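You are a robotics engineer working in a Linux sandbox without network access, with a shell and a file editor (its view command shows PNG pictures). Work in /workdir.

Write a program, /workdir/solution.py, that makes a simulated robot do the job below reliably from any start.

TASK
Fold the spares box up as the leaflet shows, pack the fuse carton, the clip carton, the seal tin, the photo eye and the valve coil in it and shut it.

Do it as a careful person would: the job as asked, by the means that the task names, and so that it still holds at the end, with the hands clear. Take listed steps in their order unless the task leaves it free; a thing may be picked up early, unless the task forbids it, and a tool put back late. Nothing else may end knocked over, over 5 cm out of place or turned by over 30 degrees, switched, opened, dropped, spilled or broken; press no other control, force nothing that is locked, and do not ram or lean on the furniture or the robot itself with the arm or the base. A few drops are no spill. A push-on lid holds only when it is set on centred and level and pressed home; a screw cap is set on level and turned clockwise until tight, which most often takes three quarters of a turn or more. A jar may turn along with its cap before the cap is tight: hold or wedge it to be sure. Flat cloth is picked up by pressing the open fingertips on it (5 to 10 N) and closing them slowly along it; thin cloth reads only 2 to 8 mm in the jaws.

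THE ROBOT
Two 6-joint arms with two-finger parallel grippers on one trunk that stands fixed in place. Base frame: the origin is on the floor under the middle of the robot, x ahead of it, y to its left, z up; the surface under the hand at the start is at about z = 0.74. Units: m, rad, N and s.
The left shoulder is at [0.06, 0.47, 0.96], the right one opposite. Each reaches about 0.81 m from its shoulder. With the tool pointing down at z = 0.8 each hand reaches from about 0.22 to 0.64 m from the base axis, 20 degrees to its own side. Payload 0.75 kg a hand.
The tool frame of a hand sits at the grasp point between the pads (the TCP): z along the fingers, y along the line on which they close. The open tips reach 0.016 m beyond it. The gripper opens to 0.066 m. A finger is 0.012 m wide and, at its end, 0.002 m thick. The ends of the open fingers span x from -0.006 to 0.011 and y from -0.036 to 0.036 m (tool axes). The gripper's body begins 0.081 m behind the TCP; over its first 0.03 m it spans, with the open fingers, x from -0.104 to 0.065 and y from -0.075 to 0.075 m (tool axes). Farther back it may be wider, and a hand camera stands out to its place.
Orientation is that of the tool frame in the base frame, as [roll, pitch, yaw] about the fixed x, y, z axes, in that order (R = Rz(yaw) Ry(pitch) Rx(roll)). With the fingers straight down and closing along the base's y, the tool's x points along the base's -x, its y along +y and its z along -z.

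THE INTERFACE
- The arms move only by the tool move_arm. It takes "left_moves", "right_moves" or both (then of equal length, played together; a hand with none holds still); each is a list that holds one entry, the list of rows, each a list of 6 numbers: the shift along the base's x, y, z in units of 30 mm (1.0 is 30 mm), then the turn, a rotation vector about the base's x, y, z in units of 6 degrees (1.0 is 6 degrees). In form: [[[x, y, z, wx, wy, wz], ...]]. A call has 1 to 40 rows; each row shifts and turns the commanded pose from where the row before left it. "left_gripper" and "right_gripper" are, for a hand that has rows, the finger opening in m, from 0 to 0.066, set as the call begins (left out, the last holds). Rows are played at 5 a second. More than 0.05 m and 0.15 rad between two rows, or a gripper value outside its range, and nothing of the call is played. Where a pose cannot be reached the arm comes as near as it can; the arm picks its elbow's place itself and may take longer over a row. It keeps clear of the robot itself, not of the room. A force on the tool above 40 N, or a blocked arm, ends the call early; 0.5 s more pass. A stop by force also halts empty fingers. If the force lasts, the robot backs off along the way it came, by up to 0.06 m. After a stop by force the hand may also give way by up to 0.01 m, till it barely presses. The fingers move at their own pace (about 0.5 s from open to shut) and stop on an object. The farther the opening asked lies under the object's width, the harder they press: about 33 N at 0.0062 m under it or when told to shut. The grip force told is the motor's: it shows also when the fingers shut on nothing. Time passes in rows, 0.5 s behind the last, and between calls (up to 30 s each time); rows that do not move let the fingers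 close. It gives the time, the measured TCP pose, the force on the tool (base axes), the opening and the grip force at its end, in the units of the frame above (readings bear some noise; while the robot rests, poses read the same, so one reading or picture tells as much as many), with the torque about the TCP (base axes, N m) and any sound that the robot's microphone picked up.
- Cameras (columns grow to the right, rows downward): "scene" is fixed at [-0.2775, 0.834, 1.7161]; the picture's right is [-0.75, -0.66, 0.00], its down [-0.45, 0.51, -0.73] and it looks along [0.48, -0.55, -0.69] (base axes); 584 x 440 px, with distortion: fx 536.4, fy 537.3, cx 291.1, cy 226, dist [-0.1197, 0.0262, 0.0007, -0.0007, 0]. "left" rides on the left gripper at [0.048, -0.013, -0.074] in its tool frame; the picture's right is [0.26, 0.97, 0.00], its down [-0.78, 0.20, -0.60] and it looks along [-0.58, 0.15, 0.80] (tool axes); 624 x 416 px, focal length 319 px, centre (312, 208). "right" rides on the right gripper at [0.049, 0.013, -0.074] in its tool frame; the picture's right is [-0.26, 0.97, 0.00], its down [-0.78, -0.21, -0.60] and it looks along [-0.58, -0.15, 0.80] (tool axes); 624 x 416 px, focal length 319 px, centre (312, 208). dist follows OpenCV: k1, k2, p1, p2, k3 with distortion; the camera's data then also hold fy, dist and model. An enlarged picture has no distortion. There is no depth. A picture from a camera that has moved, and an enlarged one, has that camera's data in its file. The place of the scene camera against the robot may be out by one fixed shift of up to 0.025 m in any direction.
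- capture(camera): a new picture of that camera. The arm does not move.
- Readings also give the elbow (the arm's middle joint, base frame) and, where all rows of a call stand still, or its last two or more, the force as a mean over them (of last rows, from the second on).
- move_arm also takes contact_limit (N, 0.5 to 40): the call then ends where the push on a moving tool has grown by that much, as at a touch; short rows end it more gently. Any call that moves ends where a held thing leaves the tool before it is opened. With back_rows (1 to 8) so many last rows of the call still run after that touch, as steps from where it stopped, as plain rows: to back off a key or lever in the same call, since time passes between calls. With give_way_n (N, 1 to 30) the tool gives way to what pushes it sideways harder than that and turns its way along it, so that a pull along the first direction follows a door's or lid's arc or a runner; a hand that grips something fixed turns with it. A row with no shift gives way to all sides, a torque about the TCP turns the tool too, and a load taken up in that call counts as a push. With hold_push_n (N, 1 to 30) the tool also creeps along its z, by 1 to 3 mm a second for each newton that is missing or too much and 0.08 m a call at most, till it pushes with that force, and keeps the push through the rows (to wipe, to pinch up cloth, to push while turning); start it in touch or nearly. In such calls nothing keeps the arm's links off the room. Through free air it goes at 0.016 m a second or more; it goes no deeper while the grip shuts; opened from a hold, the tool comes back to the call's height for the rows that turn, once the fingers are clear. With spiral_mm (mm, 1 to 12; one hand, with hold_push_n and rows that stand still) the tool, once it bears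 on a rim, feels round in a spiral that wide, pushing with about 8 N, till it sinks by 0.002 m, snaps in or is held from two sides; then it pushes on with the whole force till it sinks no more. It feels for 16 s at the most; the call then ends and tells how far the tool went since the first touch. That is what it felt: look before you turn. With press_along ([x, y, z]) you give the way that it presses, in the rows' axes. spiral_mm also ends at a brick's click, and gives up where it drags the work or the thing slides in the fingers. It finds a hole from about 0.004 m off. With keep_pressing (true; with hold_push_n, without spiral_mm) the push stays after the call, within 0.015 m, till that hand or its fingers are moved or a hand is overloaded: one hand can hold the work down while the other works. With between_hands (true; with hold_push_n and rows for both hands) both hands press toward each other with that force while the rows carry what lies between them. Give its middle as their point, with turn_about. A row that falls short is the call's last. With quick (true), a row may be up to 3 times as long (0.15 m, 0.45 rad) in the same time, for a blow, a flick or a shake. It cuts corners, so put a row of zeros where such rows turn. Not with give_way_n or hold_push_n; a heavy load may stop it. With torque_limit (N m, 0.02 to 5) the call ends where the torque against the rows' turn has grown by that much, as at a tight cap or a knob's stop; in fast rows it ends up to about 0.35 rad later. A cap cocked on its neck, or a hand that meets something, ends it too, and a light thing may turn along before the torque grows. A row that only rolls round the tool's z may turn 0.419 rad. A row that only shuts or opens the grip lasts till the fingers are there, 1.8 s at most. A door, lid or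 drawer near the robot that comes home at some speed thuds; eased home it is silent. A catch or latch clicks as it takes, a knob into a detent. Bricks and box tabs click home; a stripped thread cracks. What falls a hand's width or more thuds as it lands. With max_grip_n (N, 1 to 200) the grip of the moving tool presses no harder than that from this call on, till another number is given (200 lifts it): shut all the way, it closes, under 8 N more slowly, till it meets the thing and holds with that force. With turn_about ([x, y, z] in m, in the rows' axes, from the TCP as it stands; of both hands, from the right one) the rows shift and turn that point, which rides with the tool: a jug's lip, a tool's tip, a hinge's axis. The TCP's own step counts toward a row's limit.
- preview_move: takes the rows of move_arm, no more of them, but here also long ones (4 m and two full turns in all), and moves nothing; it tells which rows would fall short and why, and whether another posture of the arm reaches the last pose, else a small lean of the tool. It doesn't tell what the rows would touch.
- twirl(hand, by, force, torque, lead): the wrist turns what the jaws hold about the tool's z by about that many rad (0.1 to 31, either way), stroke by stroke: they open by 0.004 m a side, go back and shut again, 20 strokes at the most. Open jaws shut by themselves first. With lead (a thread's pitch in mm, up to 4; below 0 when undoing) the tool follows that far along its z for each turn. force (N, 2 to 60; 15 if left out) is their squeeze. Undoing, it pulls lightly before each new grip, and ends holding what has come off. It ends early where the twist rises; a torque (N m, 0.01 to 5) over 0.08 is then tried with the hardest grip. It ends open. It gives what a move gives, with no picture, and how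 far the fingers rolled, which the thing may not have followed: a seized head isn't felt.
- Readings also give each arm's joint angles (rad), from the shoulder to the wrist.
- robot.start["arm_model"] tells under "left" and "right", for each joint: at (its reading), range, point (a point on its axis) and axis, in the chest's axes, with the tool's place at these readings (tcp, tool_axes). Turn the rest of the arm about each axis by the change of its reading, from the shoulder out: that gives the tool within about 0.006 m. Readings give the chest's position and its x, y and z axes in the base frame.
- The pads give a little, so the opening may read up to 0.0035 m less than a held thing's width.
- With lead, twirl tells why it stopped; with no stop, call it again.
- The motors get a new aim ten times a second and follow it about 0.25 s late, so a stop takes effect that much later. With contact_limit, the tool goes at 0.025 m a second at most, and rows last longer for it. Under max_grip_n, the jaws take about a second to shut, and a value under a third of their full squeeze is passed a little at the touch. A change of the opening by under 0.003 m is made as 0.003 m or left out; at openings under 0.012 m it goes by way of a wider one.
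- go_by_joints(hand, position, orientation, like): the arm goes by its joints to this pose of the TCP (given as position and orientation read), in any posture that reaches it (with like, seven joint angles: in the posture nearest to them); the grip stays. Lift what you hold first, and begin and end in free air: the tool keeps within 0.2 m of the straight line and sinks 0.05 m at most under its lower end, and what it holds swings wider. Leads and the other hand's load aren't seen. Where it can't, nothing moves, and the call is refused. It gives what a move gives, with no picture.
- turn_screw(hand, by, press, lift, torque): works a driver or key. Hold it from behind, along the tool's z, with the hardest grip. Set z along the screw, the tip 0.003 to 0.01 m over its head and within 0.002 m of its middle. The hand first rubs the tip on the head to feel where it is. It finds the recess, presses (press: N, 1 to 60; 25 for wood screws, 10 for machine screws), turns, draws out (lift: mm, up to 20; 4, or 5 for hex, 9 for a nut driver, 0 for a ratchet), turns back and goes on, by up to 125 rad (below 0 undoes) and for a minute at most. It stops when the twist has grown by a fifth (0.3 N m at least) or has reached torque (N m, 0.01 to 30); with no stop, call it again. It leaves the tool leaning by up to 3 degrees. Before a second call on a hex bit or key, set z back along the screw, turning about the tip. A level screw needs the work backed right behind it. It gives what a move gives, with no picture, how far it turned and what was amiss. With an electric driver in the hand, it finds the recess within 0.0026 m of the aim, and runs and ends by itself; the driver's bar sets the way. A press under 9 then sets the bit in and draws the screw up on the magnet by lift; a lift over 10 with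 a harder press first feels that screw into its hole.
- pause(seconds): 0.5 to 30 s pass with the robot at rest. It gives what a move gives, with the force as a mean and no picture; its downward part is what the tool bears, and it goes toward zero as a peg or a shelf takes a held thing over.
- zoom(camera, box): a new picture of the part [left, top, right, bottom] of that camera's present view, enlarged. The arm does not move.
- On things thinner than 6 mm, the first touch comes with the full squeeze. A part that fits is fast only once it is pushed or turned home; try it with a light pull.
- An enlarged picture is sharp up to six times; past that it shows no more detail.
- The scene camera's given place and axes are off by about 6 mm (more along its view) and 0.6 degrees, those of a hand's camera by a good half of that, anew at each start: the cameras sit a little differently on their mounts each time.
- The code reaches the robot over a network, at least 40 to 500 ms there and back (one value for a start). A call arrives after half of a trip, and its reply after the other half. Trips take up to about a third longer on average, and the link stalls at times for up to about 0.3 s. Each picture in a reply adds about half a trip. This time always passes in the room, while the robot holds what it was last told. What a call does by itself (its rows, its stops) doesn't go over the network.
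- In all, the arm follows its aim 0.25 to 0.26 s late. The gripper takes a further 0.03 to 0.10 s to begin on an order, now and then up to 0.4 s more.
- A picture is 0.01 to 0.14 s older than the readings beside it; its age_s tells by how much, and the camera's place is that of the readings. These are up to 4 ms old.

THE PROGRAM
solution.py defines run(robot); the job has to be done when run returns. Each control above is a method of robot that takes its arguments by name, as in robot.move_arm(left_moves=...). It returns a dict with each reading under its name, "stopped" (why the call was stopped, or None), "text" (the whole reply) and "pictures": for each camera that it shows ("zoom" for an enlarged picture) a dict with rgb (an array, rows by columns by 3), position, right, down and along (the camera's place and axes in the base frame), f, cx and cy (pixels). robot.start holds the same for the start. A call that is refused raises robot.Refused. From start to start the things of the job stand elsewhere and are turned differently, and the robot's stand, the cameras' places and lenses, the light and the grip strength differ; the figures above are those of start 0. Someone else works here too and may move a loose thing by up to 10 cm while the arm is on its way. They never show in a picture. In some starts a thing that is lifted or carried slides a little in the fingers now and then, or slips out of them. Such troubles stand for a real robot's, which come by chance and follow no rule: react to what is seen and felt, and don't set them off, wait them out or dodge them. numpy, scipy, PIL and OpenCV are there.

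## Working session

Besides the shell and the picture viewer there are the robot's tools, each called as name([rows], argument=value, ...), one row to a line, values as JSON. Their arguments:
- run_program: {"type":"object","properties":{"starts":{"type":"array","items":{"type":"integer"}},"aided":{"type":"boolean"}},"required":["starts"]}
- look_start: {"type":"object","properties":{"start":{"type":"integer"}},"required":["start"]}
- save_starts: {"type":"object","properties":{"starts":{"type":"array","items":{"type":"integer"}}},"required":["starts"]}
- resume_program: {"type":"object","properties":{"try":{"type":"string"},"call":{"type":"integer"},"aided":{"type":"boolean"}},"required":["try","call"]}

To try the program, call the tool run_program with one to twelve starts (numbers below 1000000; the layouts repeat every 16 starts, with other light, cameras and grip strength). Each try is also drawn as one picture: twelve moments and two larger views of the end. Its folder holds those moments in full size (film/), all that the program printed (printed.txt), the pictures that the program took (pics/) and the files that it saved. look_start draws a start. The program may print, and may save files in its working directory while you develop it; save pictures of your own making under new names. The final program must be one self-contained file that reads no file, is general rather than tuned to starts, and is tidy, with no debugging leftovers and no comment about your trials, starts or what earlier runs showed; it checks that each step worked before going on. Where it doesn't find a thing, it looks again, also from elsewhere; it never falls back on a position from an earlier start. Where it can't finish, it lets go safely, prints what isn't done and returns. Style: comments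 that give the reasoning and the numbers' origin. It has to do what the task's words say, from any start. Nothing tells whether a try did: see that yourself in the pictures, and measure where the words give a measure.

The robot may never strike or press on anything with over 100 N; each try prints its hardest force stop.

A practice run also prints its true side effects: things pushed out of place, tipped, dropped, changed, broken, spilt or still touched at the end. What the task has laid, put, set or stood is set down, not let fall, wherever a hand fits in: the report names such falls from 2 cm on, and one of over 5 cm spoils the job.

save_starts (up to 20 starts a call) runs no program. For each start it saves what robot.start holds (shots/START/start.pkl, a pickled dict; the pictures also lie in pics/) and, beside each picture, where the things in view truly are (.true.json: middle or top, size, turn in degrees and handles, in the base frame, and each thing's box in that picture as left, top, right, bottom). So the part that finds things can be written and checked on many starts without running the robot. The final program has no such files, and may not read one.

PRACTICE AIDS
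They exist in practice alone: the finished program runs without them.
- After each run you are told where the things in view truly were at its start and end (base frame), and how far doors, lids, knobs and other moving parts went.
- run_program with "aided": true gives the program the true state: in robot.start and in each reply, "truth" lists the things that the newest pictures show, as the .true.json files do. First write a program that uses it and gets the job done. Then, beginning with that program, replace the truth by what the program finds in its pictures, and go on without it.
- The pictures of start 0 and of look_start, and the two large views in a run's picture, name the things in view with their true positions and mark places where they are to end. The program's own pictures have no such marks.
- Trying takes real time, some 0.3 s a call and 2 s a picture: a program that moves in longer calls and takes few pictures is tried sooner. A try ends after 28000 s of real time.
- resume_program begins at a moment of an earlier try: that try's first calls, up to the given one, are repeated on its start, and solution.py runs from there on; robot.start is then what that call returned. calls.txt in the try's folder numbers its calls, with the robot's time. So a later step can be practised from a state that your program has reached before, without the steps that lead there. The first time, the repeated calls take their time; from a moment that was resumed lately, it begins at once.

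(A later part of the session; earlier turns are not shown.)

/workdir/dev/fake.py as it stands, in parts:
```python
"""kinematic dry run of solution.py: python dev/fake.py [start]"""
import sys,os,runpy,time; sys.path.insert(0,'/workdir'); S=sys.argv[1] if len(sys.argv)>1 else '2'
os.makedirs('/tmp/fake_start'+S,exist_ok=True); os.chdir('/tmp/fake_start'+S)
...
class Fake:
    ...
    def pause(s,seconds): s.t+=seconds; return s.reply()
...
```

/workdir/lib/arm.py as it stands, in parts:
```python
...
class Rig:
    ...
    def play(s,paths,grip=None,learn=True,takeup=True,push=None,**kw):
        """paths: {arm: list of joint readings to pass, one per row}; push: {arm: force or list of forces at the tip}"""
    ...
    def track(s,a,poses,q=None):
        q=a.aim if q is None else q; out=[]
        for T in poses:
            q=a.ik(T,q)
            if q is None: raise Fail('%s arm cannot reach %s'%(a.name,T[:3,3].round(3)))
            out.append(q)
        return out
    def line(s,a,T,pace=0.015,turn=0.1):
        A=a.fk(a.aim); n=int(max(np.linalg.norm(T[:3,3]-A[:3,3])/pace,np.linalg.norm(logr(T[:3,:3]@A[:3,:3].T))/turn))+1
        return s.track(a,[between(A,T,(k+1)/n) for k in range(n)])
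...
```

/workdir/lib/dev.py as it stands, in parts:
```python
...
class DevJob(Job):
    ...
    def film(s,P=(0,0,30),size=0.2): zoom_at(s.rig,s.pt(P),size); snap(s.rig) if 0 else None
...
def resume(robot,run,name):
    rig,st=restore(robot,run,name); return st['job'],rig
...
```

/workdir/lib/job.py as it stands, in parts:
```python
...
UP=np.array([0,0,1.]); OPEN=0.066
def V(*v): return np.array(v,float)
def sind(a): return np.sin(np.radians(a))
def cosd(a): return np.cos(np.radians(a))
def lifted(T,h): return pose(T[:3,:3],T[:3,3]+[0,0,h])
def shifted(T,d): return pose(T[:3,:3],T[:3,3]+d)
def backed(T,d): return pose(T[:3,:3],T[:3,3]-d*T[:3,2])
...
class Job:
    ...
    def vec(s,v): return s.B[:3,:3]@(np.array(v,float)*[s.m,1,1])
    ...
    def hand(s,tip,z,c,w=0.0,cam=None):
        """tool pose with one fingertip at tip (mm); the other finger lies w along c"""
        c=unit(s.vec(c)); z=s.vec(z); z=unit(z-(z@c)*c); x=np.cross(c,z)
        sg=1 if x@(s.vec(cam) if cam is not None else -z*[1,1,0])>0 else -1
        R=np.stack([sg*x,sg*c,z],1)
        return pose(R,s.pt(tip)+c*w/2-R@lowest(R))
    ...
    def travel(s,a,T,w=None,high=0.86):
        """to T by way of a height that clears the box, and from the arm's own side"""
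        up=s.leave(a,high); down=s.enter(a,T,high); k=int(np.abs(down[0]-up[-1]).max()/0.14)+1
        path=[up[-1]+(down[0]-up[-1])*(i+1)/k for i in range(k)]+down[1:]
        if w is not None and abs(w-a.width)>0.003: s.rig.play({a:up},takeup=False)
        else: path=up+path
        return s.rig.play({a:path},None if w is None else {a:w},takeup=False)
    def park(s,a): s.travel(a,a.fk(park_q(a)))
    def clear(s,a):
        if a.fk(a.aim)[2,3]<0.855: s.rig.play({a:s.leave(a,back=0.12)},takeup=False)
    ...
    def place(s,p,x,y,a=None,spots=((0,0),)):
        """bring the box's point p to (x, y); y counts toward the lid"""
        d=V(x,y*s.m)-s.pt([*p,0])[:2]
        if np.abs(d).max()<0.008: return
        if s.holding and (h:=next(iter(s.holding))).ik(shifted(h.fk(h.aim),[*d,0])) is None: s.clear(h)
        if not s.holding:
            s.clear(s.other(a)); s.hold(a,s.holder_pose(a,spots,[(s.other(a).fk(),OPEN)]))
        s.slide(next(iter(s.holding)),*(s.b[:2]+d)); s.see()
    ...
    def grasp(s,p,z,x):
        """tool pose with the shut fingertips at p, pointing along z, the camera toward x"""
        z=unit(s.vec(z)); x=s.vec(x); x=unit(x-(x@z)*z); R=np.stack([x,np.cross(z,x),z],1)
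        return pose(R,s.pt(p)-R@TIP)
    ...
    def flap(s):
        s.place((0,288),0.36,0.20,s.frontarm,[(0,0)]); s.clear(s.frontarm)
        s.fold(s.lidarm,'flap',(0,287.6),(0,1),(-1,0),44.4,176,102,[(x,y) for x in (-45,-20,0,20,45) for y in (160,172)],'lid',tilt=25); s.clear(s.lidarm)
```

resume_program(try="047_start2", call=381, aided=true)

```text
start 2: the program ran to its end; ended at 798 s after 40 calls; force stops 0; side effects: kit carton lid is still touched; picture: runs/048_start2/film.png
truly, at the start (base frame, m): spares box middle [0.397, -0.009, 0.741], turned 2.0 degrees; fuse carton middle [0.383, -0.287, 0.75], turned -97.0 degrees; spares box inside top [0.397, -0.008, 0.743], turned 2.0 degrees; clip carton middle [0.562, 0.375, 0.75], turned 79.0 degrees; seal tin middle [0.538, -0.311, 0.749], turned -177.0 degrees; photo eye middle [0.584, -0.224, 0.75], turned 178.0 degrees; valve coil middle [0.451, 0.382, 0.751], turned 46.0 degrees; spares box left front ear middle [0.279, -0.122, 0.741], turned to -0.0 degrees (shut 90.0, open 0.0); spares box wall top middle [0.403, -0.147, 0.741], turned to -0.0 degrees (shut 90.0, open 0.0); spares box front wall middle [0.402, -0.117, 0.741], turned to -0.0 degrees (shut 90.0, open 0.0); spares box inner wall middle [0.404, -0.177, 0.741], turned to -0.0 degrees (shut 90.0, open 0.0); spares box left back ear middle [0.27, 0.093, 0.741], turned to 0.0 degrees (shut 90.0, open 0.0); spares box left side middle [0.274, -0.014, 0.741], turned to 0.0 degrees (shut 90.0, open 0.0); spares box back wall middle [0.393, 0.099, 0.741], turned to -0.0 degrees (shut 90.0, open 0.0); spares box left lid wing middle [0.276, 0.2, 0.741], turned to 0.0 degrees (shut 90.0, open 0.0); spares box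 lid middle [0.388, 0.202, 0.741], turned to 0.0 degrees (shut 90.0, open 0.0)
truly, at the end (base frame, m): spares box middle [0.406, -0.09, 0.742], turned 9.0 degrees; spares box inside top [0.406, -0.088, 0.743], turned 9.0 degrees; clip carton middle [0.562, 0.375, 0.75], turned 79.0 degrees; seal tin middle [0.538, -0.311, 0.749], turned -177.0 degrees; photo eye middle [0.584, -0.224, 0.75], turned 178.0 degrees; valve coil middle [0.453, 0.384, 0.751], turned 43.0 degrees; spares box back wall middle [0.39, 0.017, 0.741], turned to -0.0 degrees (shut 90.0, open 0.0); spares box lid middle [0.374, 0.119, 0.741], turned to 0.0 degrees (shut 90.0, open 0.0); spares box left lid wing middle [0.286, 0.109, 0.762], turned to 97.6 degrees (shut 90.0, open 0.0); spares box left back ear middle [0.328, -0.023, 0.768], turned to 90.2 degrees (shut 90.0, open 0.0); spares box lid flap middle [0.364, 0.19, 0.763], turned to 102.3 degrees (shut 90.0, open 0.0); spares box right back ear middle [0.461, -0.003, 0.768], turned to 90.0 degrees (shut 90.0, open 0.0); spares box right lid wing middle [0.463, 0.136, 0.762], turned to 95.2 degrees (shut 90.0, open 0.0); spares box left side middle [0.311, -0.104, 0.768], turned to 90.3 degrees (shut 90.0, open 0.0); spares box right side middle [0.501, -0.076, 0.768], turned to 90.3 degrees (shut 90.0, open 0.0); spares box inner wall middle [0.417, -0.164, 0.77], turned to 99.2 degrees (shut 90.0, open 0.0)
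truly, parts that move: spares box left front ear turns from 90 (shut) to 0 (open) degrees: -0 at the start, -0 to -0 on the way, -0 at the end; spares box wall top turns from 90 (shut) to 0 (open) degrees: -0 at the start, -0 to 79.9 on the way, 79.9 at the end; spares box front wall turns from 90 (shut) to 0 (open) degrees: -0 at the start, -0 to 89.6 on the way, 89.6 at the end; spares box inner wall turns from 90 (shut) to 0 (open) degrees: -0 at the start, -0 to 99.2 on the way, 99.2 at the end; spares box left back ear turns from 90 (shut) to 0 (open) degrees: 0 at the start, 0 to 90.3 on the way, 90.2 at the end; spares box left side turns from 90 (shut) to 0 (open) degrees: 0 at the start, 0 to 90.4 on the way, 90.3 at the end; spares box back wall turns from 90 (shut) to 0 (open) degrees: -0 at the start, -0.1 to -0 on the way, -0 at the end; spares box left lid wing turns from 90 (shut) to 0 (open) degrees: 0 at the start, 0 to 165.2 on the way, 97.6 at the end
slid r [-15, 176, 4] w0/26 [-3, -3, 17] B=(406, -89, 742, 9, 0)
  holder margin 4 [-24. 163.   4.] [  0.54  42.32 -18.82]
turn [50, 50, 49, 49, 49, 48, 48, 48] l [0, 322, 27, 0, 280, 4] w48/13 [-8, 14, 28] flap=35 B=(406, -90, 742, 9, 0)
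over l [0, 256, 8, 0, 197, 37] w66/0 [-11, 15, 24] flap=172
eased l [-2, 289, 32, -3, 230, 61] w66/0 [6, -4, -3] flap=103
CKPT 048_start2 flap call 421 t 798.2
```

```bash
cd /workdir
cat > solution.py <<'E'
import sys; sys.path.insert(0,'/workdir')
from lib.dev import *
def run(robot):
    s,rig=resume(robot,'048_start2','flap')
    a=s.lidarm; b=s.frontarm
    s.clear(b); s.place((0,0),0.395,-0.02,b,[(0,0)]); s.clear(b)
    G=lambda z:s.grasp((-96.4,-25,z),(0,1,-1.1),(0,1,1))
    s.travel(b,G(70),0.04); rig.go({b:G(36)},tol=0.002); rig.play({b:[b.aim]},{b:0.0},takeup=False,max_grip_n=25); b.touch=TIP
    rig.play({b:[b.aim]*2},push={b:-10*UP}); s.rep('side held',b)
    ray=lambda t:V(0,cosd(t),sind(t)); H=V(0,81.6,1.5)
    def on_lid(be,ga,r): return H+52.9*ray(be)+r*ray(be+ga)
    fl=s.ang['flap']
    def F(be,ga,r=22,more=0):
        d=ray(be+ga+fl+more); return s.grasp(on_lid(be,ga,153.1)+r*d,-d,(-1,0,0))
    s.travel(a,F(0,0,60),0.04); rig.go({a:F(0,0)},tol=0.002); rig.play({a:[a.aim]},{a:0.0},takeup=False,max_grip_n=15); s.rep('flap held',a)
    rig.play({a:rig.track(a,[F(t,0,22,3) for t in np.linspace(0,36,12)])}); s.rep('lifted',a); s.film((0,100,60),0.26); rig.pause(5)
    rig.play({a:rig.track(a,[F(t,0) for t in np.linspace(36,19,6)])}); s.rep('down',a)
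    rig.play({a:[a.aim]+rig.line(a,F(19,0,65))},{a:0.03},max_grip_n=200); s.see(); s.rep('off',a)
    def P(be,ga,off=0,r=135):
        tilt=np.interp(be+ga,[20,180],[50,35]); return s.hand(on_lid(be,ga,r)-(2.5+off)*ray(be+ga+90),-ray(90-tilt),-ray(-tilt),0,(-1,0,0))
    b0=s.ang['back']; g0=s.ang['lid']
    s.travel(a,P(b0,g0,14,180),0.0,high=0.92); rig.go({a:P(b0,g0,14,135)}); s.rep('under',a); s.ck('under')
    rig.play({a:rig.track(a,[P(t,np.interp(t,[b0,b0+15],[g0,g0+12])) for t in np.linspace(b0,90,16)])}); s.rep('back up',a); s.film((0,50,80),0.26)
    for ga in (25,35,45):
        rig.go({a:P(90,ga)},0.008); s.rep('lid',a)
    s.film((0,50,80),0.26)
    rig.play({b:[b.aim]}); rig.play({b:[b.aim]+rig.line(b,backed(G(36),0.06))},{b:0.03},max_grip_n=200); s.rep('let go',b)
    for ga in (55,65,72,78,84,90):
        rig.go({a:P(90,ga)},0.008); s.rep('lid',a)
    s.film(); a.touch=TIP; rig.play({a:[a.aim]*3},push={a:-8*UP}); s.rep('press',a); rig.pause(6); s.ck('shut')
    rig.play({a:[a.aim]+rig.line(a,lifted(a.fk(a.aim),0.1),0.008)}); s.rep('off',a); s.clear(a); rig.pause(5); s.film(); s.see(); s.rep('end',a)
E
python dev/fake.py 2 | cut -c1-100
```

```text
  holder margin 22 [2. 0. 3.] [ 0.49 46.34 -5.57]
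slid r [0, 0, 4] w0/0 0 
side held r [-96, -29, 33] w0/0 0 
flap held l [0, 289, 24, 0, 277, 22] w12/0 0 
lifted l [0, 235, 141, 0, 227, 132] w12/0 0 
down l [0, 270, 90, 0, 260, 84] w12/0 0 
off l [0, 255, 132, 0, 230, 116] w30/0 0 
  !! posture left [ 0.28 48.92 95.79] [ 0.04  0.65  2.35  1.7   0.88 -1.38]
  !! posture left [  0.3   47.31 103.03] [ 0.2   0.66  2.3   1.82  0.85 -1.33]
under l [0, 270, -15] w0/0 0 
CKPT fake_start2 under call 447 t 58.8
back up l [0, 56, 187] w0/0 0 
lid l [0, 27, 178] w0/0 0 
lid l [0, 6, 166] w0/0 0 
lid l [0, -12, 152] w0/0 0 
let go r [-81, -69, 77, -111, -69, 77] w30/0 0 
lid l [0, -28, 134] w0/0 0 
lid l [0, -40, 114] w0/0 0 
lid l [0, -46, 98] w0/0 0 
lid l [0, -50, 85] w0/0 0 
lid l [0, -52, 71] w0/0 0 
lid l [0, -53, 57] w0/0 0 
press l [0, -53, 57] w0/0 0 
CKPT fake_start2 shut call 464 t 85.2
off l [0, -53, 157] w0/0 0 
end l [0, -53, 157] w0/0 0 
sim 94 s, 47 calls, cpu 0.7 s
```

```bash
cd /workdir && python - <<'E'
s=open('solution.py').read()
i=s.index("    def P("); k=s.index("    rig.play({a:rig.track(a,[P(t,np")
s=s[:i]+"""    def P(be,ga,off=0):
        tilt=38; th=be+ga; return s.hand(on_lid(be,ga,154.6)-2.5*ray(th+90)-20*ray(max(th,117-tilt))+off*ray(0),-ray(90-tilt),-ray(-tilt),0,(-1,0,0))
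    b0=s.ang['back']; g0=s.ang['lid']
    s.travel(a,P(b0,g0,16),0.0,high=0.92); s.rep('under',a); s.ck('under')
"""+s[k:]
s=s.replace("s.see(); s.rep('off',a)","s.see({'back':20}); s.rep('off',a)")
open('solution.py','w').write(s)
E
python dev/fake.py 2 | cut -c1-100 | sed -n 7,12p
```

```text
off l [0, 255, 132, 0, 230, 116] w30/0 0 
under l [0, 290, 50] w0/0 0 
CKPT fake_start2 under call 446 t 56.0
back up l [0, 56, 187] w0/0 0 
lid l [0, 27, 177] w0/0 0 
lid l [0, 6, 166] w0/0 0 
```

resume_program(try="048_start2", call=421, aided=true)

```text
start 2: the program ran to its end; ended at 895 s after 50 calls; force stops 0; side effects: none; picture: runs/049_start2/film.png
truly, at the start (base frame, m): spares box middle [0.397, -0.009, 0.741], turned 2.0 degrees; fuse carton middle [0.383, -0.287, 0.75], turned -97.0 degrees; spares box inside top [0.397, -0.008, 0.743], turned 2.0 degrees; clip carton middle [0.562, 0.375, 0.75], turned 79.0 degrees; seal tin middle [0.538, -0.311, 0.749], turned -177.0 degrees; photo eye middle [0.584, -0.224, 0.75], turned 178.0 degrees; valve coil middle [0.451, 0.382, 0.751], turned 46.0 degrees; spares box left front ear middle [0.279, -0.122, 0.741], turned to -0.0 degrees (shut 90.0, open 0.0); spares box wall top middle [0.403, -0.147, 0.741], turned to -0.0 degrees (shut 90.0, open 0.0); spares box front wall middle [0.402, -0.117, 0.741], turned to -0.0 degrees (shut 90.0, open 0.0); spares box inner wall middle [0.404, -0.177, 0.741], turned to -0.0 degrees (shut 90.0, open 0.0); spares box left back ear middle [0.27, 0.093, 0.741], turned to 0.0 degrees (shut 90.0, open 0.0); spares box left side middle [0.274, -0.014, 0.741], turned to 0.0 degrees (shut 90.0, open 0.0); spares box back wall middle [0.393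, 0.099, 0.741], turned to -0.0 degrees (shut 90.0, open 0.0); spares box left lid wing middle [0.276, 0.2, 0.741], turned to 0.0 degrees (shut 90.0, open 0.0); spares box lid middle [0.388, 0.202, 0.741], turned to 0.0 degrees (shut 90.0, open 0.0)
truly, at the end (base frame, m): spares box middle [0.402, -0.027, 0.741], turned 8.0 degrees; fuse carton middle [0.384, -0.285, 0.75], turned -97.0 degrees; spares box inside top [0.402, -0.026, 0.743], turned 8.0 degrees; clip carton middle [0.562, 0.375, 0.75], turned 79.0 degrees; seal tin middle [0.538, -0.311, 0.749], turned -177.0 degrees; photo eye middle [0.584, -0.224, 0.75], turned 178.0 degrees; valve coil middle [0.453, 0.384, 0.751], turned 43.0 degrees; spares box left front ear middle [0.347, -0.114, 0.768], turned to 89.6 degrees (shut 90.0, open 0.0); spares box left side middle [0.307, -0.041, 0.768], turned to 90.1 degrees (shut 90.0, open 0.0); spares box wall top middle [0.413, -0.105, 0.795], turned to 82.3 degrees (shut 90.0, open 0.0); spares box inner wall middle [0.413, -0.101, 0.769], turned to 96.9 degrees (shut 90.0, open 0.0); spares box front wall middle [0.414, -0.108, 0.768], turned to 89.5 degrees (shut 90.0, open 0.0); spares box right front ear middle [0.48, -0.096, 0.768], turned to 89.6 degrees (shut 90.0, open 0.0); spares box right side middle [0.498, -0.014, 0.768], turned to 90.2 degrees (shut 90.0, open 0.0); spares box right back ear middle [0.458, 0.06, 0.768], turned to 89.9 degrees (shut 90.0, open 0.0); spares box back wall middle [0.387, 0.08, 0.743], turned to 4.0 degrees (shut 90.0, open 0.0)
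truly, parts that move: spares box left front ear turns from 90 (shut) to 0 (open) degrees: -0 at the start, -0 to 89.6 on the way, 89.6 at the end; spares box wall top turns from 90 (shut) to 0 (open) degrees: -0 at the start, -0 to 82.3 on the way, 82.3 at the end; spares box front wall turns from 90 (shut) to 0 (open) degrees: -0 at the start, -0 to 89.5 on the way, 89.5 at the end; spares box inner wall turns from 90 (shut) to 0 (open) degrees: -0 at the start, -0 to 99.2 on the way, 96.9 at the end; spares box left back ear turns from 90 (shut) to 0 (open) degrees: 0 at the start, 0 to 90.2 on the way, 90.2 at the end; spares box left side turns from 90 (shut) to 0 (open) degrees: 0 at the start, 0 to 90.4 on the way, 90.1 at the end; spares box back wall turns from 90 (shut) to 0 (open) degrees: -0 at the start, -0 to 4 on the way, 4 at the end; spares box left lid wing turns from 90 (shut) to 0 (open) degrees: 0 at the start, 0 to 97.6 on the way, 97.5 at the end
  holder margin 22 [2. 0. 3.] [ 0.49 46.34 -5.57]
slid r [-4, -3, 3] w0/26 [-2, -7, 17] flap=102 B=(402, -24, 741, 8, 0)
side held r [-96, -29, 34] w2/33 [-4, -5, 19] B=(402, -26, 742, 8, 0)
flap held l [-1, 295, 26, -1, 270, 20] w25/0 [-3, 2, 0] B=(403, -26, 741, 8, 0)
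lifted l [5, 231, 130] w2/17 [-7, 9, 0] top=82 inner=97 lid=15 flap=106 B=(404, -27, 742, 7, 0)
down l [0, 265, 87] w2/17 [6, -7, -3] front=89 lid=5 flap=102 B=(403, -25, 742, 8, 1)
off l [-2, 254, 133, -1, 228, 117] w30/0 0 front=90 lid=-2 B=(403, -25, 742, 8, 0)
under l [-6, 302, 44] w0/25 [-4, 0, 2] B=(403, -25, 741, 8, 0)
CKPT 049_start2 under call 450 t 858.4
back up l [-1, 60, 176] w0/25 [-5, 4, -1] back=4
lid l [1, 27, 174] w0/25 [-5, 5, -1] 
lid l [-2, 7, 165] w0/24 [-5, 5, 0] 
lid l [1, -11, 152] w0/24 [-5, 5, 0] 
let go r [-83, -70, 75, -113, -69, 75] w30/0 [4, 4, -4] B=(402, -27, 741, 8, 0)
lid l [0, -27, 134] w0/25 [-5, 5, 1] 
lid l [0, -38, 112] w0/25 [-6, 6, 2] 
lid l [0, -46, 99] w0/25 [-5, 7, 2] 
lid l [1, -50, 86] w0/24 [-6, 7, 1] 
lid l [0, -52, 72] w0/25 [-4, 4, 2] 
lid l [0, -52, 56] w0/25 [-5, 6, 2] 
press l [-2, -49, 44] w0/25 [-2, 1, 2] 
CKPT 049_start2 shut call 467 t 885.6
off l [-2, -56, 149] w0/24 [1, -1, -4] 
end l [-2, -53, 154] w0/0 0
```

```bash
cd /workdir && python - <<'E'
s=open('solution.py').read()
i=s.index("    s,rig=resume"); k=s.index("    def P(")
s=s[:i]+"""    s,rig=resume(robot,'049_start2','under')
    a=s.lidarm; b=s.frontarm
    G=lambda z:s.grasp((-96.4,-25,z),(0,1,-1.1),(0,1,1))
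    ray=lambda t:V(0,cosd(t),sind(t)); H=V(0,81.6,1.5)
    def on_lid(be,ga,r): return H+52.9*ray(be)+r*ray(be+ga)
    def F(be,ga,r=22):
        d=ray(np.interp(be+ga,[0,60],[75,110])); return s.grasp(on_lid(be,ga,80)+22*ray(be+ga+90)+(r-22)*d+V(-88,0,0),-d,(0,1,0))
    s.travel(a,F(2,0,60),0.035); rig.go({a:F(2,0)},tol=0.002); rig.play({a:[a.aim]},{a:0.0},takeup=False,max_grip_n=12); s.rep('wing held',a)
    rig.play({a:rig.track(a,[F(t,min(t,14)) for t in np.linspace(2,48,14)])}); s.rep('lifted',a); s.film((0,100,60),0.26); rig.pause(5)
    rig.play({a:rig.track(a,[F(t,(t-27)*2/3) for t in np.linspace(48,27,7)])}); s.rep('down',a)
    rig.play({a:[a.aim]+rig.line(a,F(27,0,70))},{a:0.03},max_grip_n=200); s.see({'back':27}); s.rep('off',a)
"""+s[k:]
s=s.replace("s.travel(a,P(b0,g0,16),0.0,high=0.92)","s.travel(a,P(b0,g0,22),0.0,high=0.93)")
open('solution.py','w').write(s)
E
python dev/fake.py 2 | cut -c1-100 | head -9
```

```text
wing held l [-82, 218, 27, -94, 218, 27] w12/0 0 
lifted l [-82, 130, 120, -94, 130, 120] w12/0 0 
down l [-82, 190, 81, -94, 190, 81] w12/0 0 
off l [-73, 189, 129, -103, 189, 129] w30/0 0 
under l [0, 288, 68] w0/0 0 
CKPT fake_start2 under call 462 t 28.0
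back up l [0, 61, 188] w0/0 0 
lid l [0, 27, 177] w0/0 0 
lid l [0, 6, 166] w0/0 0 
```

resume_program(try="049_start2", call=450, aided=true)

```text
start 2: the program ran to its end; ended at 924 s after 34 calls; force stops 0; side effects: none; picture: runs/050_start2/film.png
truly, at the start (base frame, m): spares box middle [0.397, -0.009, 0.741], turned 2.0 degrees; fuse carton middle [0.383, -0.287, 0.75], turned -97.0 degrees; spares box inside top [0.397, -0.008, 0.743], turned 2.0 degrees; clip carton middle [0.562, 0.375, 0.75], turned 79.0 degrees; seal tin middle [0.538, -0.311, 0.749], turned -177.0 degrees; photo eye middle [0.584, -0.224, 0.75], turned 178.0 degrees; valve coil middle [0.451, 0.382, 0.751], turned 46.0 degrees; spares box left front ear middle [0.279, -0.122, 0.741], turned to -0.0 degrees (shut 90.0, open 0.0); spares box wall top middle [0.403, -0.147, 0.741], turned to -0.0 degrees (shut 90.0, open 0.0); spares box front wall middle [0.402, -0.117, 0.741], turned to -0.0 degrees (shut 90.0, open 0.0); spares box inner wall middle [0.404, -0.177, 0.741], turned to -0.0 degrees (shut 90.0, open 0.0); spares box left back ear middle [0.27, 0.093, 0.741], turned to 0.0 degrees (shut 90.0, open 0.0); spares box left side middle [0.274, -0.014, 0.741], turned to 0.0 degrees (shut 90.0, open 0.0); spares box back wall middle [0.393, 0.099, 0.741], turned to -0.0 degrees (shut 90.0, open 0.0); spares box left lid wing middle [0.276, 0.2, 0.741], turned to 0.0 degrees (shut 90.0, open 0.0); spares box lid middle [0.388, 0.202, 0.741], turned to 0.0 degrees (shut 90.0, open 0.0)
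truly, at the end (base frame, m): spares box middle [0.405, -0.026, 0.741], turned 9.0 degrees; fuse carton middle [0.384, -0.285, 0.75], turned -97.0 degrees; spares box inside top [0.404, -0.025, 0.743], turned 9.0 degrees; clip carton middle [0.562, 0.375, 0.75], turned 79.0 degrees; photo eye middle [0.584, -0.224, 0.75], turned 178.0 degrees; valve coil middle [0.453, 0.384, 0.751], turned 43.0 degrees; spares box left front ear middle [0.351, -0.114, 0.768], turned to 89.6 degrees (shut 90.0, open 0.0); spares box left side middle [0.309, -0.042, 0.768], turned to 90.1 degrees (shut 90.0, open 0.0); spares box wall top middle [0.417, -0.104, 0.795], turned to 82.6 degrees (shut 90.0, open 0.0); spares box inner wall middle [0.416, -0.1, 0.769], turned to 96.5 degrees (shut 90.0, open 0.0); spares box front wall middle [0.417, -0.107, 0.768], turned to 89.5 degrees (shut 90.0, open 0.0); spares box right front ear middle [0.483, -0.093, 0.768], turned to 89.6 degrees (shut 90.0, open 0.0); spares box right side middle [0.5, -0.011, 0.768], turned to 90.2 degrees (shut 90.0, open 0.0); spares box right back ear middle [0.459, 0.061, 0.768], turned to 89.9 degrees (shut 90.0, open 0.0); spares box back wall middle [0.388, 0.08, 0.746], turned to 10.2 degrees (shut 90.0, open 0.0); spares box left lid wing middle [0.282, 0.156, 0.801], turned to 88.8 degrees (shut 90.0, open 0.0)
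truly, parts that move: spares box left front ear turns from 90 (shut) to 0 (open) degrees: -0 at the start, -0 to 89.6 on the way, 89.6 at the end; spares box wall top turns from 90 (shut) to 0 (open) degrees: -0 at the start, -0 to 82.6 on the way, 82.6 at the end; spares box front wall turns from 90 (shut) to 0 (open) degrees: -0 at the start, -0 to 89.5 on the way, 89.5 at the end; spares box inner wall turns from 90 (shut) to 0 (open) degrees: -0 at the start, -0 to 99.2 on the way, 96.5 at the end; spares box left back ear turns from 90 (shut) to 0 (open) degrees: 0 at the start, 0 to 90.2 on the way, 90.1 at the end; spares box left side turns from 90 (shut) to 0 (open) degrees: 0 at the start, 0 to 90.4 on the way, 90.1 at the end; spares box back wall turns from 90 (shut) to 0 (open) degrees: -0 at the start, -0 to 32.7 on the way, 10.2 at the end; spares box left lid wing turns from 90 (shut) to 0 (open) degrees: 0 at the start, 0 to 97.6 on the way, 88.8 at the end
wing held l [-80, 220, 25, -98, 220, 25] w17/0 [1, -1, 1] back=4
lifted l [-90, 131, 111, -94, 131, 112] w3/13 [-4, 8, 1] back=33 lid=32 wingL=89 B=(404, -25, 741, 8, 0)
down l [-92, 184, 83] w2/11 [6, -8, -4] front=89 back=19 lid=14 B=(403, -24, 742, 8, 0)
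off l [-74, 186, 128, -104, 187, 128] w30/0 0 front=90 lid=13
under l [2, 278, 101] w0/23 [-5, 1, 2] B=(403, -24, 741, 8, 0)
CKPT 050_start2 under call 463 t 888.1
back up l [2, 27, 171] w0/23 [-6, 6, -1] back=10
lid l [3, 27, 173] w0/23 [8, -6, 0] 
lid l [-1, 6, 168] w0/23 [-4, 6, 1] 
lid l [0, -12, 152] w0/23 [-5, 6, 1] 
let go r [-84, -69, 74, -114, -69, 74] w30/0 [3, 4, -4] top=83 inner=96 B=(405, -26, 741, 9, 0)
lid l [1, -27, 133] w0/23 [-5, 6, 1] 
lid l [0, -40, 114] w0/23 [-4, 6, 2] 
lid l [0, -45, 99] w0/23 [-4, 5, 1] 
lid l [0, -49, 85] w0/23 [-4, 6, 2] 
lid l [1, -51, 70] w0/23 [-5, 6, 2] 
lid l [-1, -53, 57] w0/23 [-5, 6, 2] 
press l [-3, -46, 41] w0/23 [1, -1, 2] 
CKPT 050_start2 shut call 480 t 914.6
off l [-2, -56, 151] w0/23 [1, -1, -5] 
end l [-2, -49, 155] w0/0 0
```

```bash
cd /workdir && python - <<'E'
s=open('solution.py').read()
s=s.replace("V(-88,0,0)","V(-85,0,0)")
s=s.replace("rig.play({a:rig.track(a,[F(t,min(t,14)) for t in np.linspace(2,48,14)])})","a.touch=TIP; ts=np.linspace(2,56,16); rig.play({a:rig.track(a,[F(t,min(t/3,6)) for t in ts])},push={a:[s.vec(3*ray(t+40)) for t in ts]})")
s=s.replace("[F(t,(t-27)*2/3) for t in np.linspace(48,27,7)]","[F(t,(t-32)/4) for t in np.linspace(56,32,7)]").replace("F(27,0,70)","F(32,0,70)").replace("{'back':27}","{'back':28,'lid':0}")
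s=s.replace("    b0=s.ang['back']; g0=s.ang['lid']\n","    b0=20; g0=0\n")
s=s.replace("-20*ray(max(th,117-tilt))","-np.interp(th,[60,110],[32,20])*ray(max(th,117-tilt))")
open('solution.py','w').write(s)
E
python dev/fake.py 2 | cut -c1-100 | head -9
```

```text
wing held l [-79, 218, 27, -91, 218, 27] w12/0 0 
lifted l [-79, 125, 125, -91, 125, 125] w12/0 0 
down l [-79, 180, 90, -91, 180, 90] w12/0 0 
off l [-70, 177, 138, -100, 177, 138] w30/0 0 
under l [0, 293, 39] w0/0 0 
CKPT fake_start2 under call 462 t 29.0
back up l [0, 56, 185] w0/0 0 
lid l [0, 27, 177] w0/0 0 
lid l [0, 6, 166] w0/0 0 
```

resume_program(try="049_start2", call=450, aided=true)

```text
start 2: the program ran to its end; ended at 926 s after 34 calls; force stops 0; side effects: kit carton flap is still touched; picture: runs/051_start2/film.png
truly, at the start (base frame, m): spares box middle [0.397, -0.009, 0.741], turned 2.0 degrees; fuse carton middle [0.383, -0.287, 0.75], turned -97.0 degrees; spares box inside top [0.397, -0.008, 0.743], turned 2.0 degrees; clip carton middle [0.562, 0.375, 0.75], turned 79.0 degrees; seal tin middle [0.538, -0.311, 0.749], turned -177.0 degrees; photo eye middle [0.584, -0.224, 0.75], turned 178.0 degrees; valve coil middle [0.451, 0.382, 0.751], turned 46.0 degrees; spares box left front ear middle [0.279, -0.122, 0.741], turned to -0.0 degrees (shut 90.0, open 0.0); spares box wall top middle [0.403, -0.147, 0.741], turned to -0.0 degrees (shut 90.0, open 0.0); spares box front wall middle [0.402, -0.117, 0.741], turned to -0.0 degrees (shut 90.0, open 0.0); spares box inner wall middle [0.404, -0.177, 0.741], turned to -0.0 degrees (shut 90.0, open 0.0); spares box left back ear middle [0.27, 0.093, 0.741], turned to 0.0 degrees (shut 90.0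, open 0.0); spares box left side middle [0.274, -0.014, 0.741], turned to 0.0 degrees (shut 90.0, open 0.0); spares box back wall middle [0.393, 0.099, 0.741], turned to -0.0 degrees (shut 90.0, open 0.0); spares box left lid wing middle [0.276, 0.2, 0.741], turned to 0.0 degrees (shut 90.0, open 0.0); spares box lid middle [0.388, 0.202, 0.741], turned to 0.0 degrees (shut 90.0, open 0.0)
truly, at the end (base frame, m): spares box middle [0.442, -0.028, 0.742], turned -22.0 degrees; fuse carton middle [0.384, -0.285, 0.75], turned -97.0 degrees; spares box inside top [0.443, -0.027, 0.743], turned -22.0 degrees; clip carton middle [0.562, 0.375, 0.75], turned 79.0 degrees; valve coil middle [0.453, 0.384, 0.751], turned 43.0 degrees; spares box lid flap middle [0.419, -0.085, 0.886], turned to -7.5 degrees (shut 90.0, open 0.0); spares box left front ear middle [0.35, -0.076, 0.768], turned to 89.6 degrees (shut 90.0, open 0.0); spares box lid middle [0.45, -0.008, 0.833], turned to 65.4 degrees (shut 90.0, open 0.0); spares box wall top middle [0.413, -0.101, 0.795], turned to 82.8 degrees (shut 90.0, open 0.0); spares box front wall middle [0.412, -0.104, 0.768], turned to 89.5 degrees (shut 90.0, open 0.0); spares box inner wall middle [0.414, -0.097, 0.769], turned to 96.3 degrees (shut 90.0, open 0.0); spares box left lid wing middle [0.36, 0.014, 0.817], turned to 90.4 degrees (shut 90.0, open 0.0); spares box left side middle [0.353, 0.008, 0.768], turned to 89.6 degrees (shut 90.0, open 0.0); spares box right lid wing middle [0.529, -0.054, 0.818], turned to 94.2 degrees (shut 90.0, open 0.0); spares box back wall middle [0.474, 0.05, 0.768], turned to 83.9 degrees (shut 90.0, open 0.0); spares box left back ear middle [0.409, 0.07, 0.768], turned to 89.2 degrees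 (shut 90.0, open 0.0)
truly, parts that move: spares box left front ear turns from 90 (shut) to 0 (open) degrees: -0 at the start, -0 to 89.6 on the way, 89.6 at the end; spares box wall top turns from 90 (shut) to 0 (open) degrees: -0 at the start, -0 to 82.8 on the way, 82.8 at the end; spares box front wall turns from 90 (shut) to 0 (open) degrees: -0 at the start, -0 to 89.5 on the way, 89.5 at the end; spares box inner wall turns from 90 (shut) to 0 (open) degrees: -0 at the start, -0 to 97 on the way, 96.3 at the end; spares box left back ear turns from 90 (shut) to 0 (open) degrees: 0 at the start, 0 to 90.2 on the way, 89.2 at the end; spares box left side turns from 90 (shut) to 0 (open) degrees: 0 at the start, 0 to 90.1 on the way, 89.6 at the end; spares box back wall turns from 90 (shut) to 0 (open) degrees: -0 at the start, -0 to 83.9 on the way, 83.9 at the end; spares box left lid wing turns from 90 (shut) to 0 (open) degrees: 0 at the start, 0 to 97.5 on the way, 90.4 at the end
wing held l [-73, 217, 28, -96, 217, 28] w23/0 [1, -1, -4] back=4
lifted l [-90, 124, 118, -93, 124, 118] w3/14 [-5, 11, 1] back=39 lid=22 wingL=90 B=(404, -25, 741, 8, 0)
down l [-89, 176, 87] w3/12 [6, -5, -1] lid=16
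off l [-77, 174, 134, -107, 174, 135] w30/0 0 lid=8
under l [-2, 302, 39] w0/26 [-4, 0, 2] 
CKPT 051_start2 under call 463 t 889.7
back up l [3, 58, 177] w0/26 [-6, 6, -1] top=83 inner=96 lid=26 B=(405, -26, 741, 7, 0)
lid l [1, 27, 176] w0/25 [-5, 6, 0] lid=25
lid l [1, 6, 166] w0/26 [-5, 6, 0] lid=33
lid l [1, -11, 152] w0/26 [-4, 6, 1] lid=43
let go r [-83, -69, 75, -113, -69, 75] w30/0 [4, 4, -5] lid=42 B=(405, -30, 741, 7, 0)
lid l [0, -27, 134] w0/26 [-5, 6, 2] lid=52 B=(405, -31, 741, 7, 0)
lid l [5, -40, 121] w0/26 [-4, 7, 8] lid=59 flap=97 B=(411, -36, 745, 0, 2)
lid l [15, -42, 104] w0/26 [0, 7, 7] lid=76 flap=54 B=(418, -22, 759, -14, 11)
lid l [-4, -48, 79] w0/26 [-3, 8, 3] lid=81 flap=-4 B=(439, -23, 741, -23, 0)
lid l [-8, -54, 69] w0/25 [-4, 8, 4] lid=85 flap=-20 B=(441, -25, 741, -23, 0)
lid l [-8, -58, 61] w0/26 [-5, 6, 6] lid=88 flap=-3 B=(443, -28, 741, -23, 0)
press l [-7, -58, 59] w0/26 [-2, 0, 15] lid=89 flap=-28
CKPT 051_start2 shut call 480 t 917.0
off l [-3, -54, 144] w0/25 [-1, 0, -3] lid=66 wingR=94 flap=-8 B=(442, -28, 742, -22, 0)
end l [-13, -57, 148] w0/0 0 bearL=89 back=84 lid=65
```

```bash
cd /workdir && python - <<'E'
s=open('solution.py').read()
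i=s.index("    def F("); k=s.index("    def P(")
s=s[:i]+s[k:]
s=s.replace("'049_start2'","'051_start2'").replace("    s.travel(a,P(b0,g0,22),0.0,high=0.93); s.rep('under',a); s.ck('under')\n","")
s=s.replace("rig.line(b,backed(G(36),0.06))","rig.line(b,backed(G(36),0.13))")
s=s.replace("for ga in (55,65,72,78,84,90):","s.ck('half')\n    for ga in (55,65,70,75,80,85,90):")
s=s.replace("s.clear(a); rig.pause(5)","s.park(a); rig.pause(5)")
open('solution.py','w').write(s)
E
python dev/fake.py 2 | grep -E '!!|Err|sim|Fail'
```

```text
sim 41 s, 23 calls, cpu 0.2 s
```

resume_program(try="051_start2", call=463, aided=true)

```text
start 2: the program ran to its end; ended at 932 s after 23 calls; force stops 0; side effects: none; picture: runs/052_start2/film.png
truly, at the start (base frame, m): spares box middle [0.397, -0.009, 0.741], turned 2.0 degrees; fuse carton middle [0.383, -0.287, 0.75], turned -97.0 degrees; spares box inside top [0.397, -0.008, 0.743], turned 2.0 degrees; clip carton middle [0.562, 0.375, 0.75], turned 79.0 degrees; seal tin middle [0.538, -0.311, 0.749], turned -177.0 degrees; photo eye middle [0.584, -0.224, 0.75], turned 178.0 degrees; valve coil middle [0.451, 0.382, 0.751], turned 46.0 degrees; spares box left front ear middle [0.279, -0.122, 0.741], turned to -0.0 degrees (shut 90.0, open 0.0); spares box wall top middle [0.403, -0.147, 0.741], turned to -0.0 degrees (shut 90.0, open 0.0); spares box front wall middle [0.402, -0.117, 0.741], turned to -0.0 degrees (shut 90.0, open 0.0); spares box inner wall middle [0.404, -0.177, 0.741], turned to -0.0 degrees (shut 90.0, open 0.0); spares box left back ear middle [0.27, 0.093, 0.741], turned to 0.0 degrees (shut 90.0, open 0.0); spares box left side middle [0.274, -0.014, 0.741],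 turned to 0.0 degrees (shut 90.0, open 0.0); spares box back wall middle [0.393, 0.099, 0.741], turned to -0.0 degrees (shut 90.0, open 0.0); spares box left lid wing middle [0.276, 0.2, 0.741], turned to 0.0 degrees (shut 90.0, open 0.0); spares box lid middle [0.388, 0.202, 0.741], turned to 0.0 degrees (shut 90.0, open 0.0)
truly, at the end (base frame, m): spares box middle [0.419, 0.029, 0.741], turned 12.0 degrees; fuse carton middle [0.384, -0.285, 0.75], turned -97.0 degrees; clip carton middle [0.562, 0.375, 0.75], turned 79.0 degrees; seal tin middle [0.538, -0.311, 0.749], turned -177.0 degrees; photo eye middle [0.584, -0.224, 0.75], turned 178.0 degrees; valve coil middle [0.453, 0.384, 0.751], turned 43.0 degrees; spares box left front ear middle [0.369, -0.061, 0.768], turned to 89.6 degrees (shut 90.0, open 0.0); spares box wall top middle [0.435, -0.047, 0.795], turned to 82.7 degrees (shut 90.0, open 0.0); spares box front wall middle [0.435, -0.051, 0.768], turned to 89.5 degrees (shut 90.0, open 0.0); spares box inner wall middle [0.434, -0.044, 0.769], turned to 96.4 degrees (shut 90.0, open 0.0); spares box left side middle [0.324, 0.01, 0.768], turned to 89.6 degrees (shut 90.0, open 0.0); spares box right front ear middle [0.5, -0.034, 0.768], turned to 89.6 degrees (shut 90.0, open 0.0); spares box left lid wing middle [0.308, 0.111, 0.856], turned to 90.4 degrees (shut 90.0, open 0.0); spares box left back ear middle [0.337, 0.094, 0.768], turned to 88.1 degrees (shut 90.0, open 0.0); spares box lid flap middle [0.399, 0.129, 0.924], turned to 102.8 degrees (shut 90.0, open 0.0); spares box lid middle [0.394, 0.15, 0.853], turned to 48.9 degrees (shut 90.0, open 0.0)
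truly, parts that move: spares box left front ear turns from 90 (shut) to 0 (open) degrees: -0 at the start, -0 to 89.6 on the way, 89.6 at the end; spares box wall top turns from 90 (shut) to 0 (open) degrees: -0 at the start, -0 to 82.7 on the way, 82.7 at the end; spares box front wall turns from 90 (shut) to 0 (open) degrees: -0 at the start, -0 to 89.5 on the way, 89.5 at the end; spares box inner wall turns from 90 (shut) to 0 (open) degrees: -0 at the start, -0 to 97 on the way, 96.4 at the end; spares box left back ear turns from 90 (shut) to 0 (open) degrees: 0 at the start, 0 to 88.1 on the way, 88.1 at the end; spares box left side turns from 90 (shut) to 0 (open) degrees: 0 at the start, 0 to 90.1 on the way, 89.6 at the end; spares box back wall turns from 90 (shut) to 0 (open) degrees: -0 at the start, -0 to 90.5 on the way, 40.6 at the end; spares box left lid wing turns from 90 (shut) to 0 (open) degrees: 0 at the start, 0 to 97.5 on the way, 90.4 at the end
back up l [2, 58, 176] w0/26 [-5, 5, 0] top=83 inner=96 back=78 lid=26 B=(405, -26, 741, 7, 0)
lid l [2, 27, 176] w0/25 [-5, 6, 0] lid=25
lid l [1, 7, 166] w0/26 [-5, 6, 2] lid=32
lid l [1, -11, 152] w0/25 [-5, 6, 1] lid=42
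let go r [-84, -115, 128, -114, -115, 128] w30/0 [4, 4, -3] back=90 lid=41 B=(405, -33, 741, 7, 0)
CKPT 052_start2 half call 471 t 902.1
lid l [0, -28, 134] w0/26 [-5, 5, 2] lid=50 B=(405, -36, 741, 7, 0)
lid l [-1, -41, 114] w0/26 [-6, 6, 2] lid=62
lid l [-1, -45, 104] w0/26 [-5, 7, 2] lid=67
lid l [0, -48, 92] w0/26 [-6, 7, 2] lid=73 B=(406, -37, 742, 8, 0)
lid l [0, -49, 81] w0/25 [-5, 5, 3] lid=78 B=(406, -37, 741, 8, 0)
lid l [1, -51, 68] w0/26 [-6, 7, 2] lid=85 B=(406, -37, 742, 8, 0)
lid l [1, -53, 58] w0/26 [-4, 5, 3] lid=90 B=(406, -37, 741, 8, 0)
press l [-1, -51, 51] w0/26 [0, 0, 6] lid=93 B=(405, -36, 741, 7, 0)
CKPT 052_start2 shut call 481 t 918.8
off l [-4, -56, 149] w0/26 [0, -1, -4] lid=59 B=(406, -39, 741, 7, 0)
end l [-16, 395, 224] w0/0 0 bearL=88 lid=49 flap=103 B=(419, 29, 741, 12, 0)
```

```bash
cd /workdir
python - <<'E'
s=open('lib/job.py').read()
s=s.replace("44.4,176,102,","44.4,128,70,")
s+='''    def on_lid(s,be,ga,r,depth=0): return V(0,81.6,1.5)+52.9*ray(be)+r*ray(be+ga)+depth*ray(be+ga+90)
    def side_grip(s,z): return s.grasp((-96.4,-25,z),(0,1,-1.1),(0,1,1))
    def lift_lid(s):
        rig=s.rig; a=s.lidarm; b=s.frontarm
        s.clear(b); s.place((0,0),0.395,-0.0,b,[(0,0)]); s.clear(b)
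        s.travel(b,s.side_grip(70),0.04); rig.go({b:s.side_grip(36)},tol=0.002); rig.play({b:[b.aim]},{b:0.0},takeup=False,max_grip_n=25); b.touch=TIP
        rig.play({b:[b.aim]*2},push={b:-10*UP}); s.rep('side held',b)
        def F(be,ga,r=0):
            d=ray(np.interp(be+ga,[0,60],[70,115])); return s.grasp(s.on_lid(be,ga,85,22)+r*d+V(-84,0,0),-d,(0,1,0))
        s.travel(a,F(0,0,38),0.035); rig.go({a:F(0,0)},tol=0.002); rig.play({a:[a.aim]},{a:0.0},takeup=False,max_grip_n=15); s.rep('wing held',a)
        a.touch=TIP; ts=np.linspace(0,54,16); rig.play({a:rig.track(a,[F(t,min(t/3,8)) for t in ts])},push={a:[s.vec(3*ray(t+40)) for t in ts]}); s.rep('lifted',a); rig.pause(4)
        rig.play({a:rig.track(a,[F(t,(t-30)/3) for t in np.linspace(54,30,7)])}); s.rep('down',a)
        rig.play({a:[a.aim]+rig.line(a,F(30,0,48))},{a:0.03},max_grip_n=200); s.see({'back':24,'lid':5}); s.rep('off',a)
    def lid_pose(s,be,ga,r,tilt,w=0,off=0):
        th=be+ga; tip=s.on_lid(be,ga,154.6,-2.5)-(154.6-r)*ray(max(th,117-tilt))+off*ray(0)
        return s.hand(tip,-ray(90-tilt),ray(-tilt),w/1000,(-1,0,0))
'''
s=s.replace("def lifted(T,h)","def ray(t): return V(0,cosd(t),sind(t))\ndef lifted(T,h)")
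open('lib/job.py','w').write(s)
E
cat > solution.py <<'E'
import sys; sys.path.insert(0,'/workdir')
from lib.dev import *
def run(robot):
    s,rig=resume(robot,'047_start2','wings')
    a=s.lidarm; b=s.frontarm
    s.flap(); s.lift_lid(); P=s.lid_pose
    s.travel(a,P(20,0,122,38,0,22),0.0,high=0.93); s.rep('under',a)
    rig.play({a:rig.track(a,[P(t,np.interp(t,[20,35,80],[0,12,22]),np.interp(t,[50,80],[122,130]),38) for t in np.linspace(20,80,14)])}); s.rep('back up',a); s.ck('up')
    close(s)
def close(s):
    rig=s.rig; a=s.lidarm; b=s.frontarm; P=s.lid_pose
    def straddle(ga,slack=1,r=50):
        B=s.on_lid(90,ga,r,-2.5); dy=83.1+slack-B[1]; dz=min(B[2]-38,np.sqrt(65**2-dy**2),dy*1.15); return P(90,ga,r,np.degrees(np.arctan2(dz,dy)),np.hypot(dy,dz)),np.hypot(dy,dz)/1000
    rig.play({a:rig.track(a,[P(*p) for p in np.linspace((80,22,130,38),(90,28,50,45),9)])}); s.rep('slid down',a)
    for ga,sl in ((36,10),(45,8)):
        T,w=straddle(ga,sl); rig.go({a:T},0.006,{a:w}); s.rep('lid',a)
    rig.play({b:[b.aim]}); rig.play({b:[b.aim]+rig.line(b,backed(s.side_grip(36),0.13))},{b:0.03},max_grip_n=200); s.rep('let go',b)
    for ga,sl in ((56,4),(66,1)):
        T,w=straddle(ga,sl); rig.go({a:T},0.006,{a:w},tol=0.001); s.rep('lid',a)
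    s.see(); s.film(); s.ck('half')
    def Q(ga,fl,d=28,off=0):
        t=90+ga+fl; tip=s.on_lid(90,ga,153.1)+d*ray(t)-(2+off)*ray(t+90); tip[2]=max(tip[2],62)
        return s.grasp(tip+V(0,-3,3),(0,1,-1),(0,1,1))
    s.travel(b,Q(66,70,28,25),0.0,high=0.88); s.rep('before',b)
    for fl in (76,92,108):
        rig.go({b:Q(66,fl)},0.005); s.rep('flap',b)
    s.film()
    for ga in (71,76,81):
        T,w=straddle(ga,0); rig.go({a:T,b:Q(ga,108)},0.005,{a:w}); s.rep('both',b)
    s.film()
    rig.go({b:shifted(Q(81,108),s.vec((0,-0.03,0.03)))}); s.rep('away',b)
    for ga in (86,91):
        T,w=straddle(ga,0); rig.go({a:T},0.005,{a:w}); s.rep('lid',a)
    T=s.grasp((0,-58,56),(0,1,-1.5),(0,1,1)); rig.go({b:lifted(T,0.03)}); b.touch=TIP; rig.play({b:rig.line(b,T,0.008)+[b.ik(T)]},push={b:-8*UP}); s.rep('press',b); rig.pause(6); s.ck('shut')
    rig.play({a:[a.aim]+rig.line(a,backed(a.fk(a.aim),0.06))},{a:OPEN}); s.rep('off',a)
    rig.play({b:[b.aim]+rig.line(b,lifted(T,0.06),0.008)}); s.rep('off',b); s.film()
    s.park(a); s.park(b); rig.pause(20); s.film(); s.see(); s.rep('end',a)
E
python dev/fake.py 2 | cut -c1-100 | tail -32
```

```text
lifted l [-78, 129, 128, -90, 129, 128] w12/0 0 
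down l [-78, 188, 89, -90, 188, 89] w12/0 0 
off l [-69, 186, 137, -99, 186, 137] w30/0 0 
under l [0, 293, 38] w0/0 0 
back up l [0, 66, 181] w0/0 0 
CKPT fake_start2 up call 439 t 126.1
slid down l [0, 60, 100] w0/0 0 
  !! posture left [ 0.38 30.79 94.35] [ 0.65  0.51  1.96  1.67  0.57 -0.6 ]
lid l [0, 93, 52, 0, 54, 96] w59/0 0 
  !! posture left [ 0.39 30.19 94.49] [ 0.65  0.53  1.95  1.67  0.56 -0.6 ]
lid l [0, 91, 43, 0, 48, 92] w65/0 0 
let go r [-81, -116, 129, -111, -116, 129] w30/0 0 
  !! posture left [ 0.4  27.8  87.43] [ 0.68  0.55  1.91  1.55  0.52 -0.46]
lid l [0, 87, 38, 0, 42, 84] w65/0 0 
lid l [0, 84, 38, 0, 37, 77] w61/0 0 
CKPT fake_start2 half call 448 t 138.1
before r [0, -104, 115] w0/0 0 
flap r [0, -84, 95] w0/0 0 
flap r [0, -77, 91] w0/0 0 
flap r [0, -70, 88] w0/0 0 
both r [0, -72, 76] w0/0 0 
both r [0, -74, 63] w0/0 0 
both r [0, -74, 62] w0/0 0 
away r [0, -104, 92] w0/0 0 
lid l [0, 83, 38, 0, 32, 60] w56/0 0 
lid l [0, 83, 38, 0, 32, 56] w55/0 0 
press r [0, -62, 53] w0/0 0 
CKPT fake_start2 shut call 464 t 161.9
off l [0, 108, 93, 0, 46, 114] w66/0 0 
off r [0, -62, 113] w0/0 0 
end l [16, 456, 224, 5, 391, 224] w66/0 0 
sim 196 s, 91 calls, cpu 2.9 s
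```

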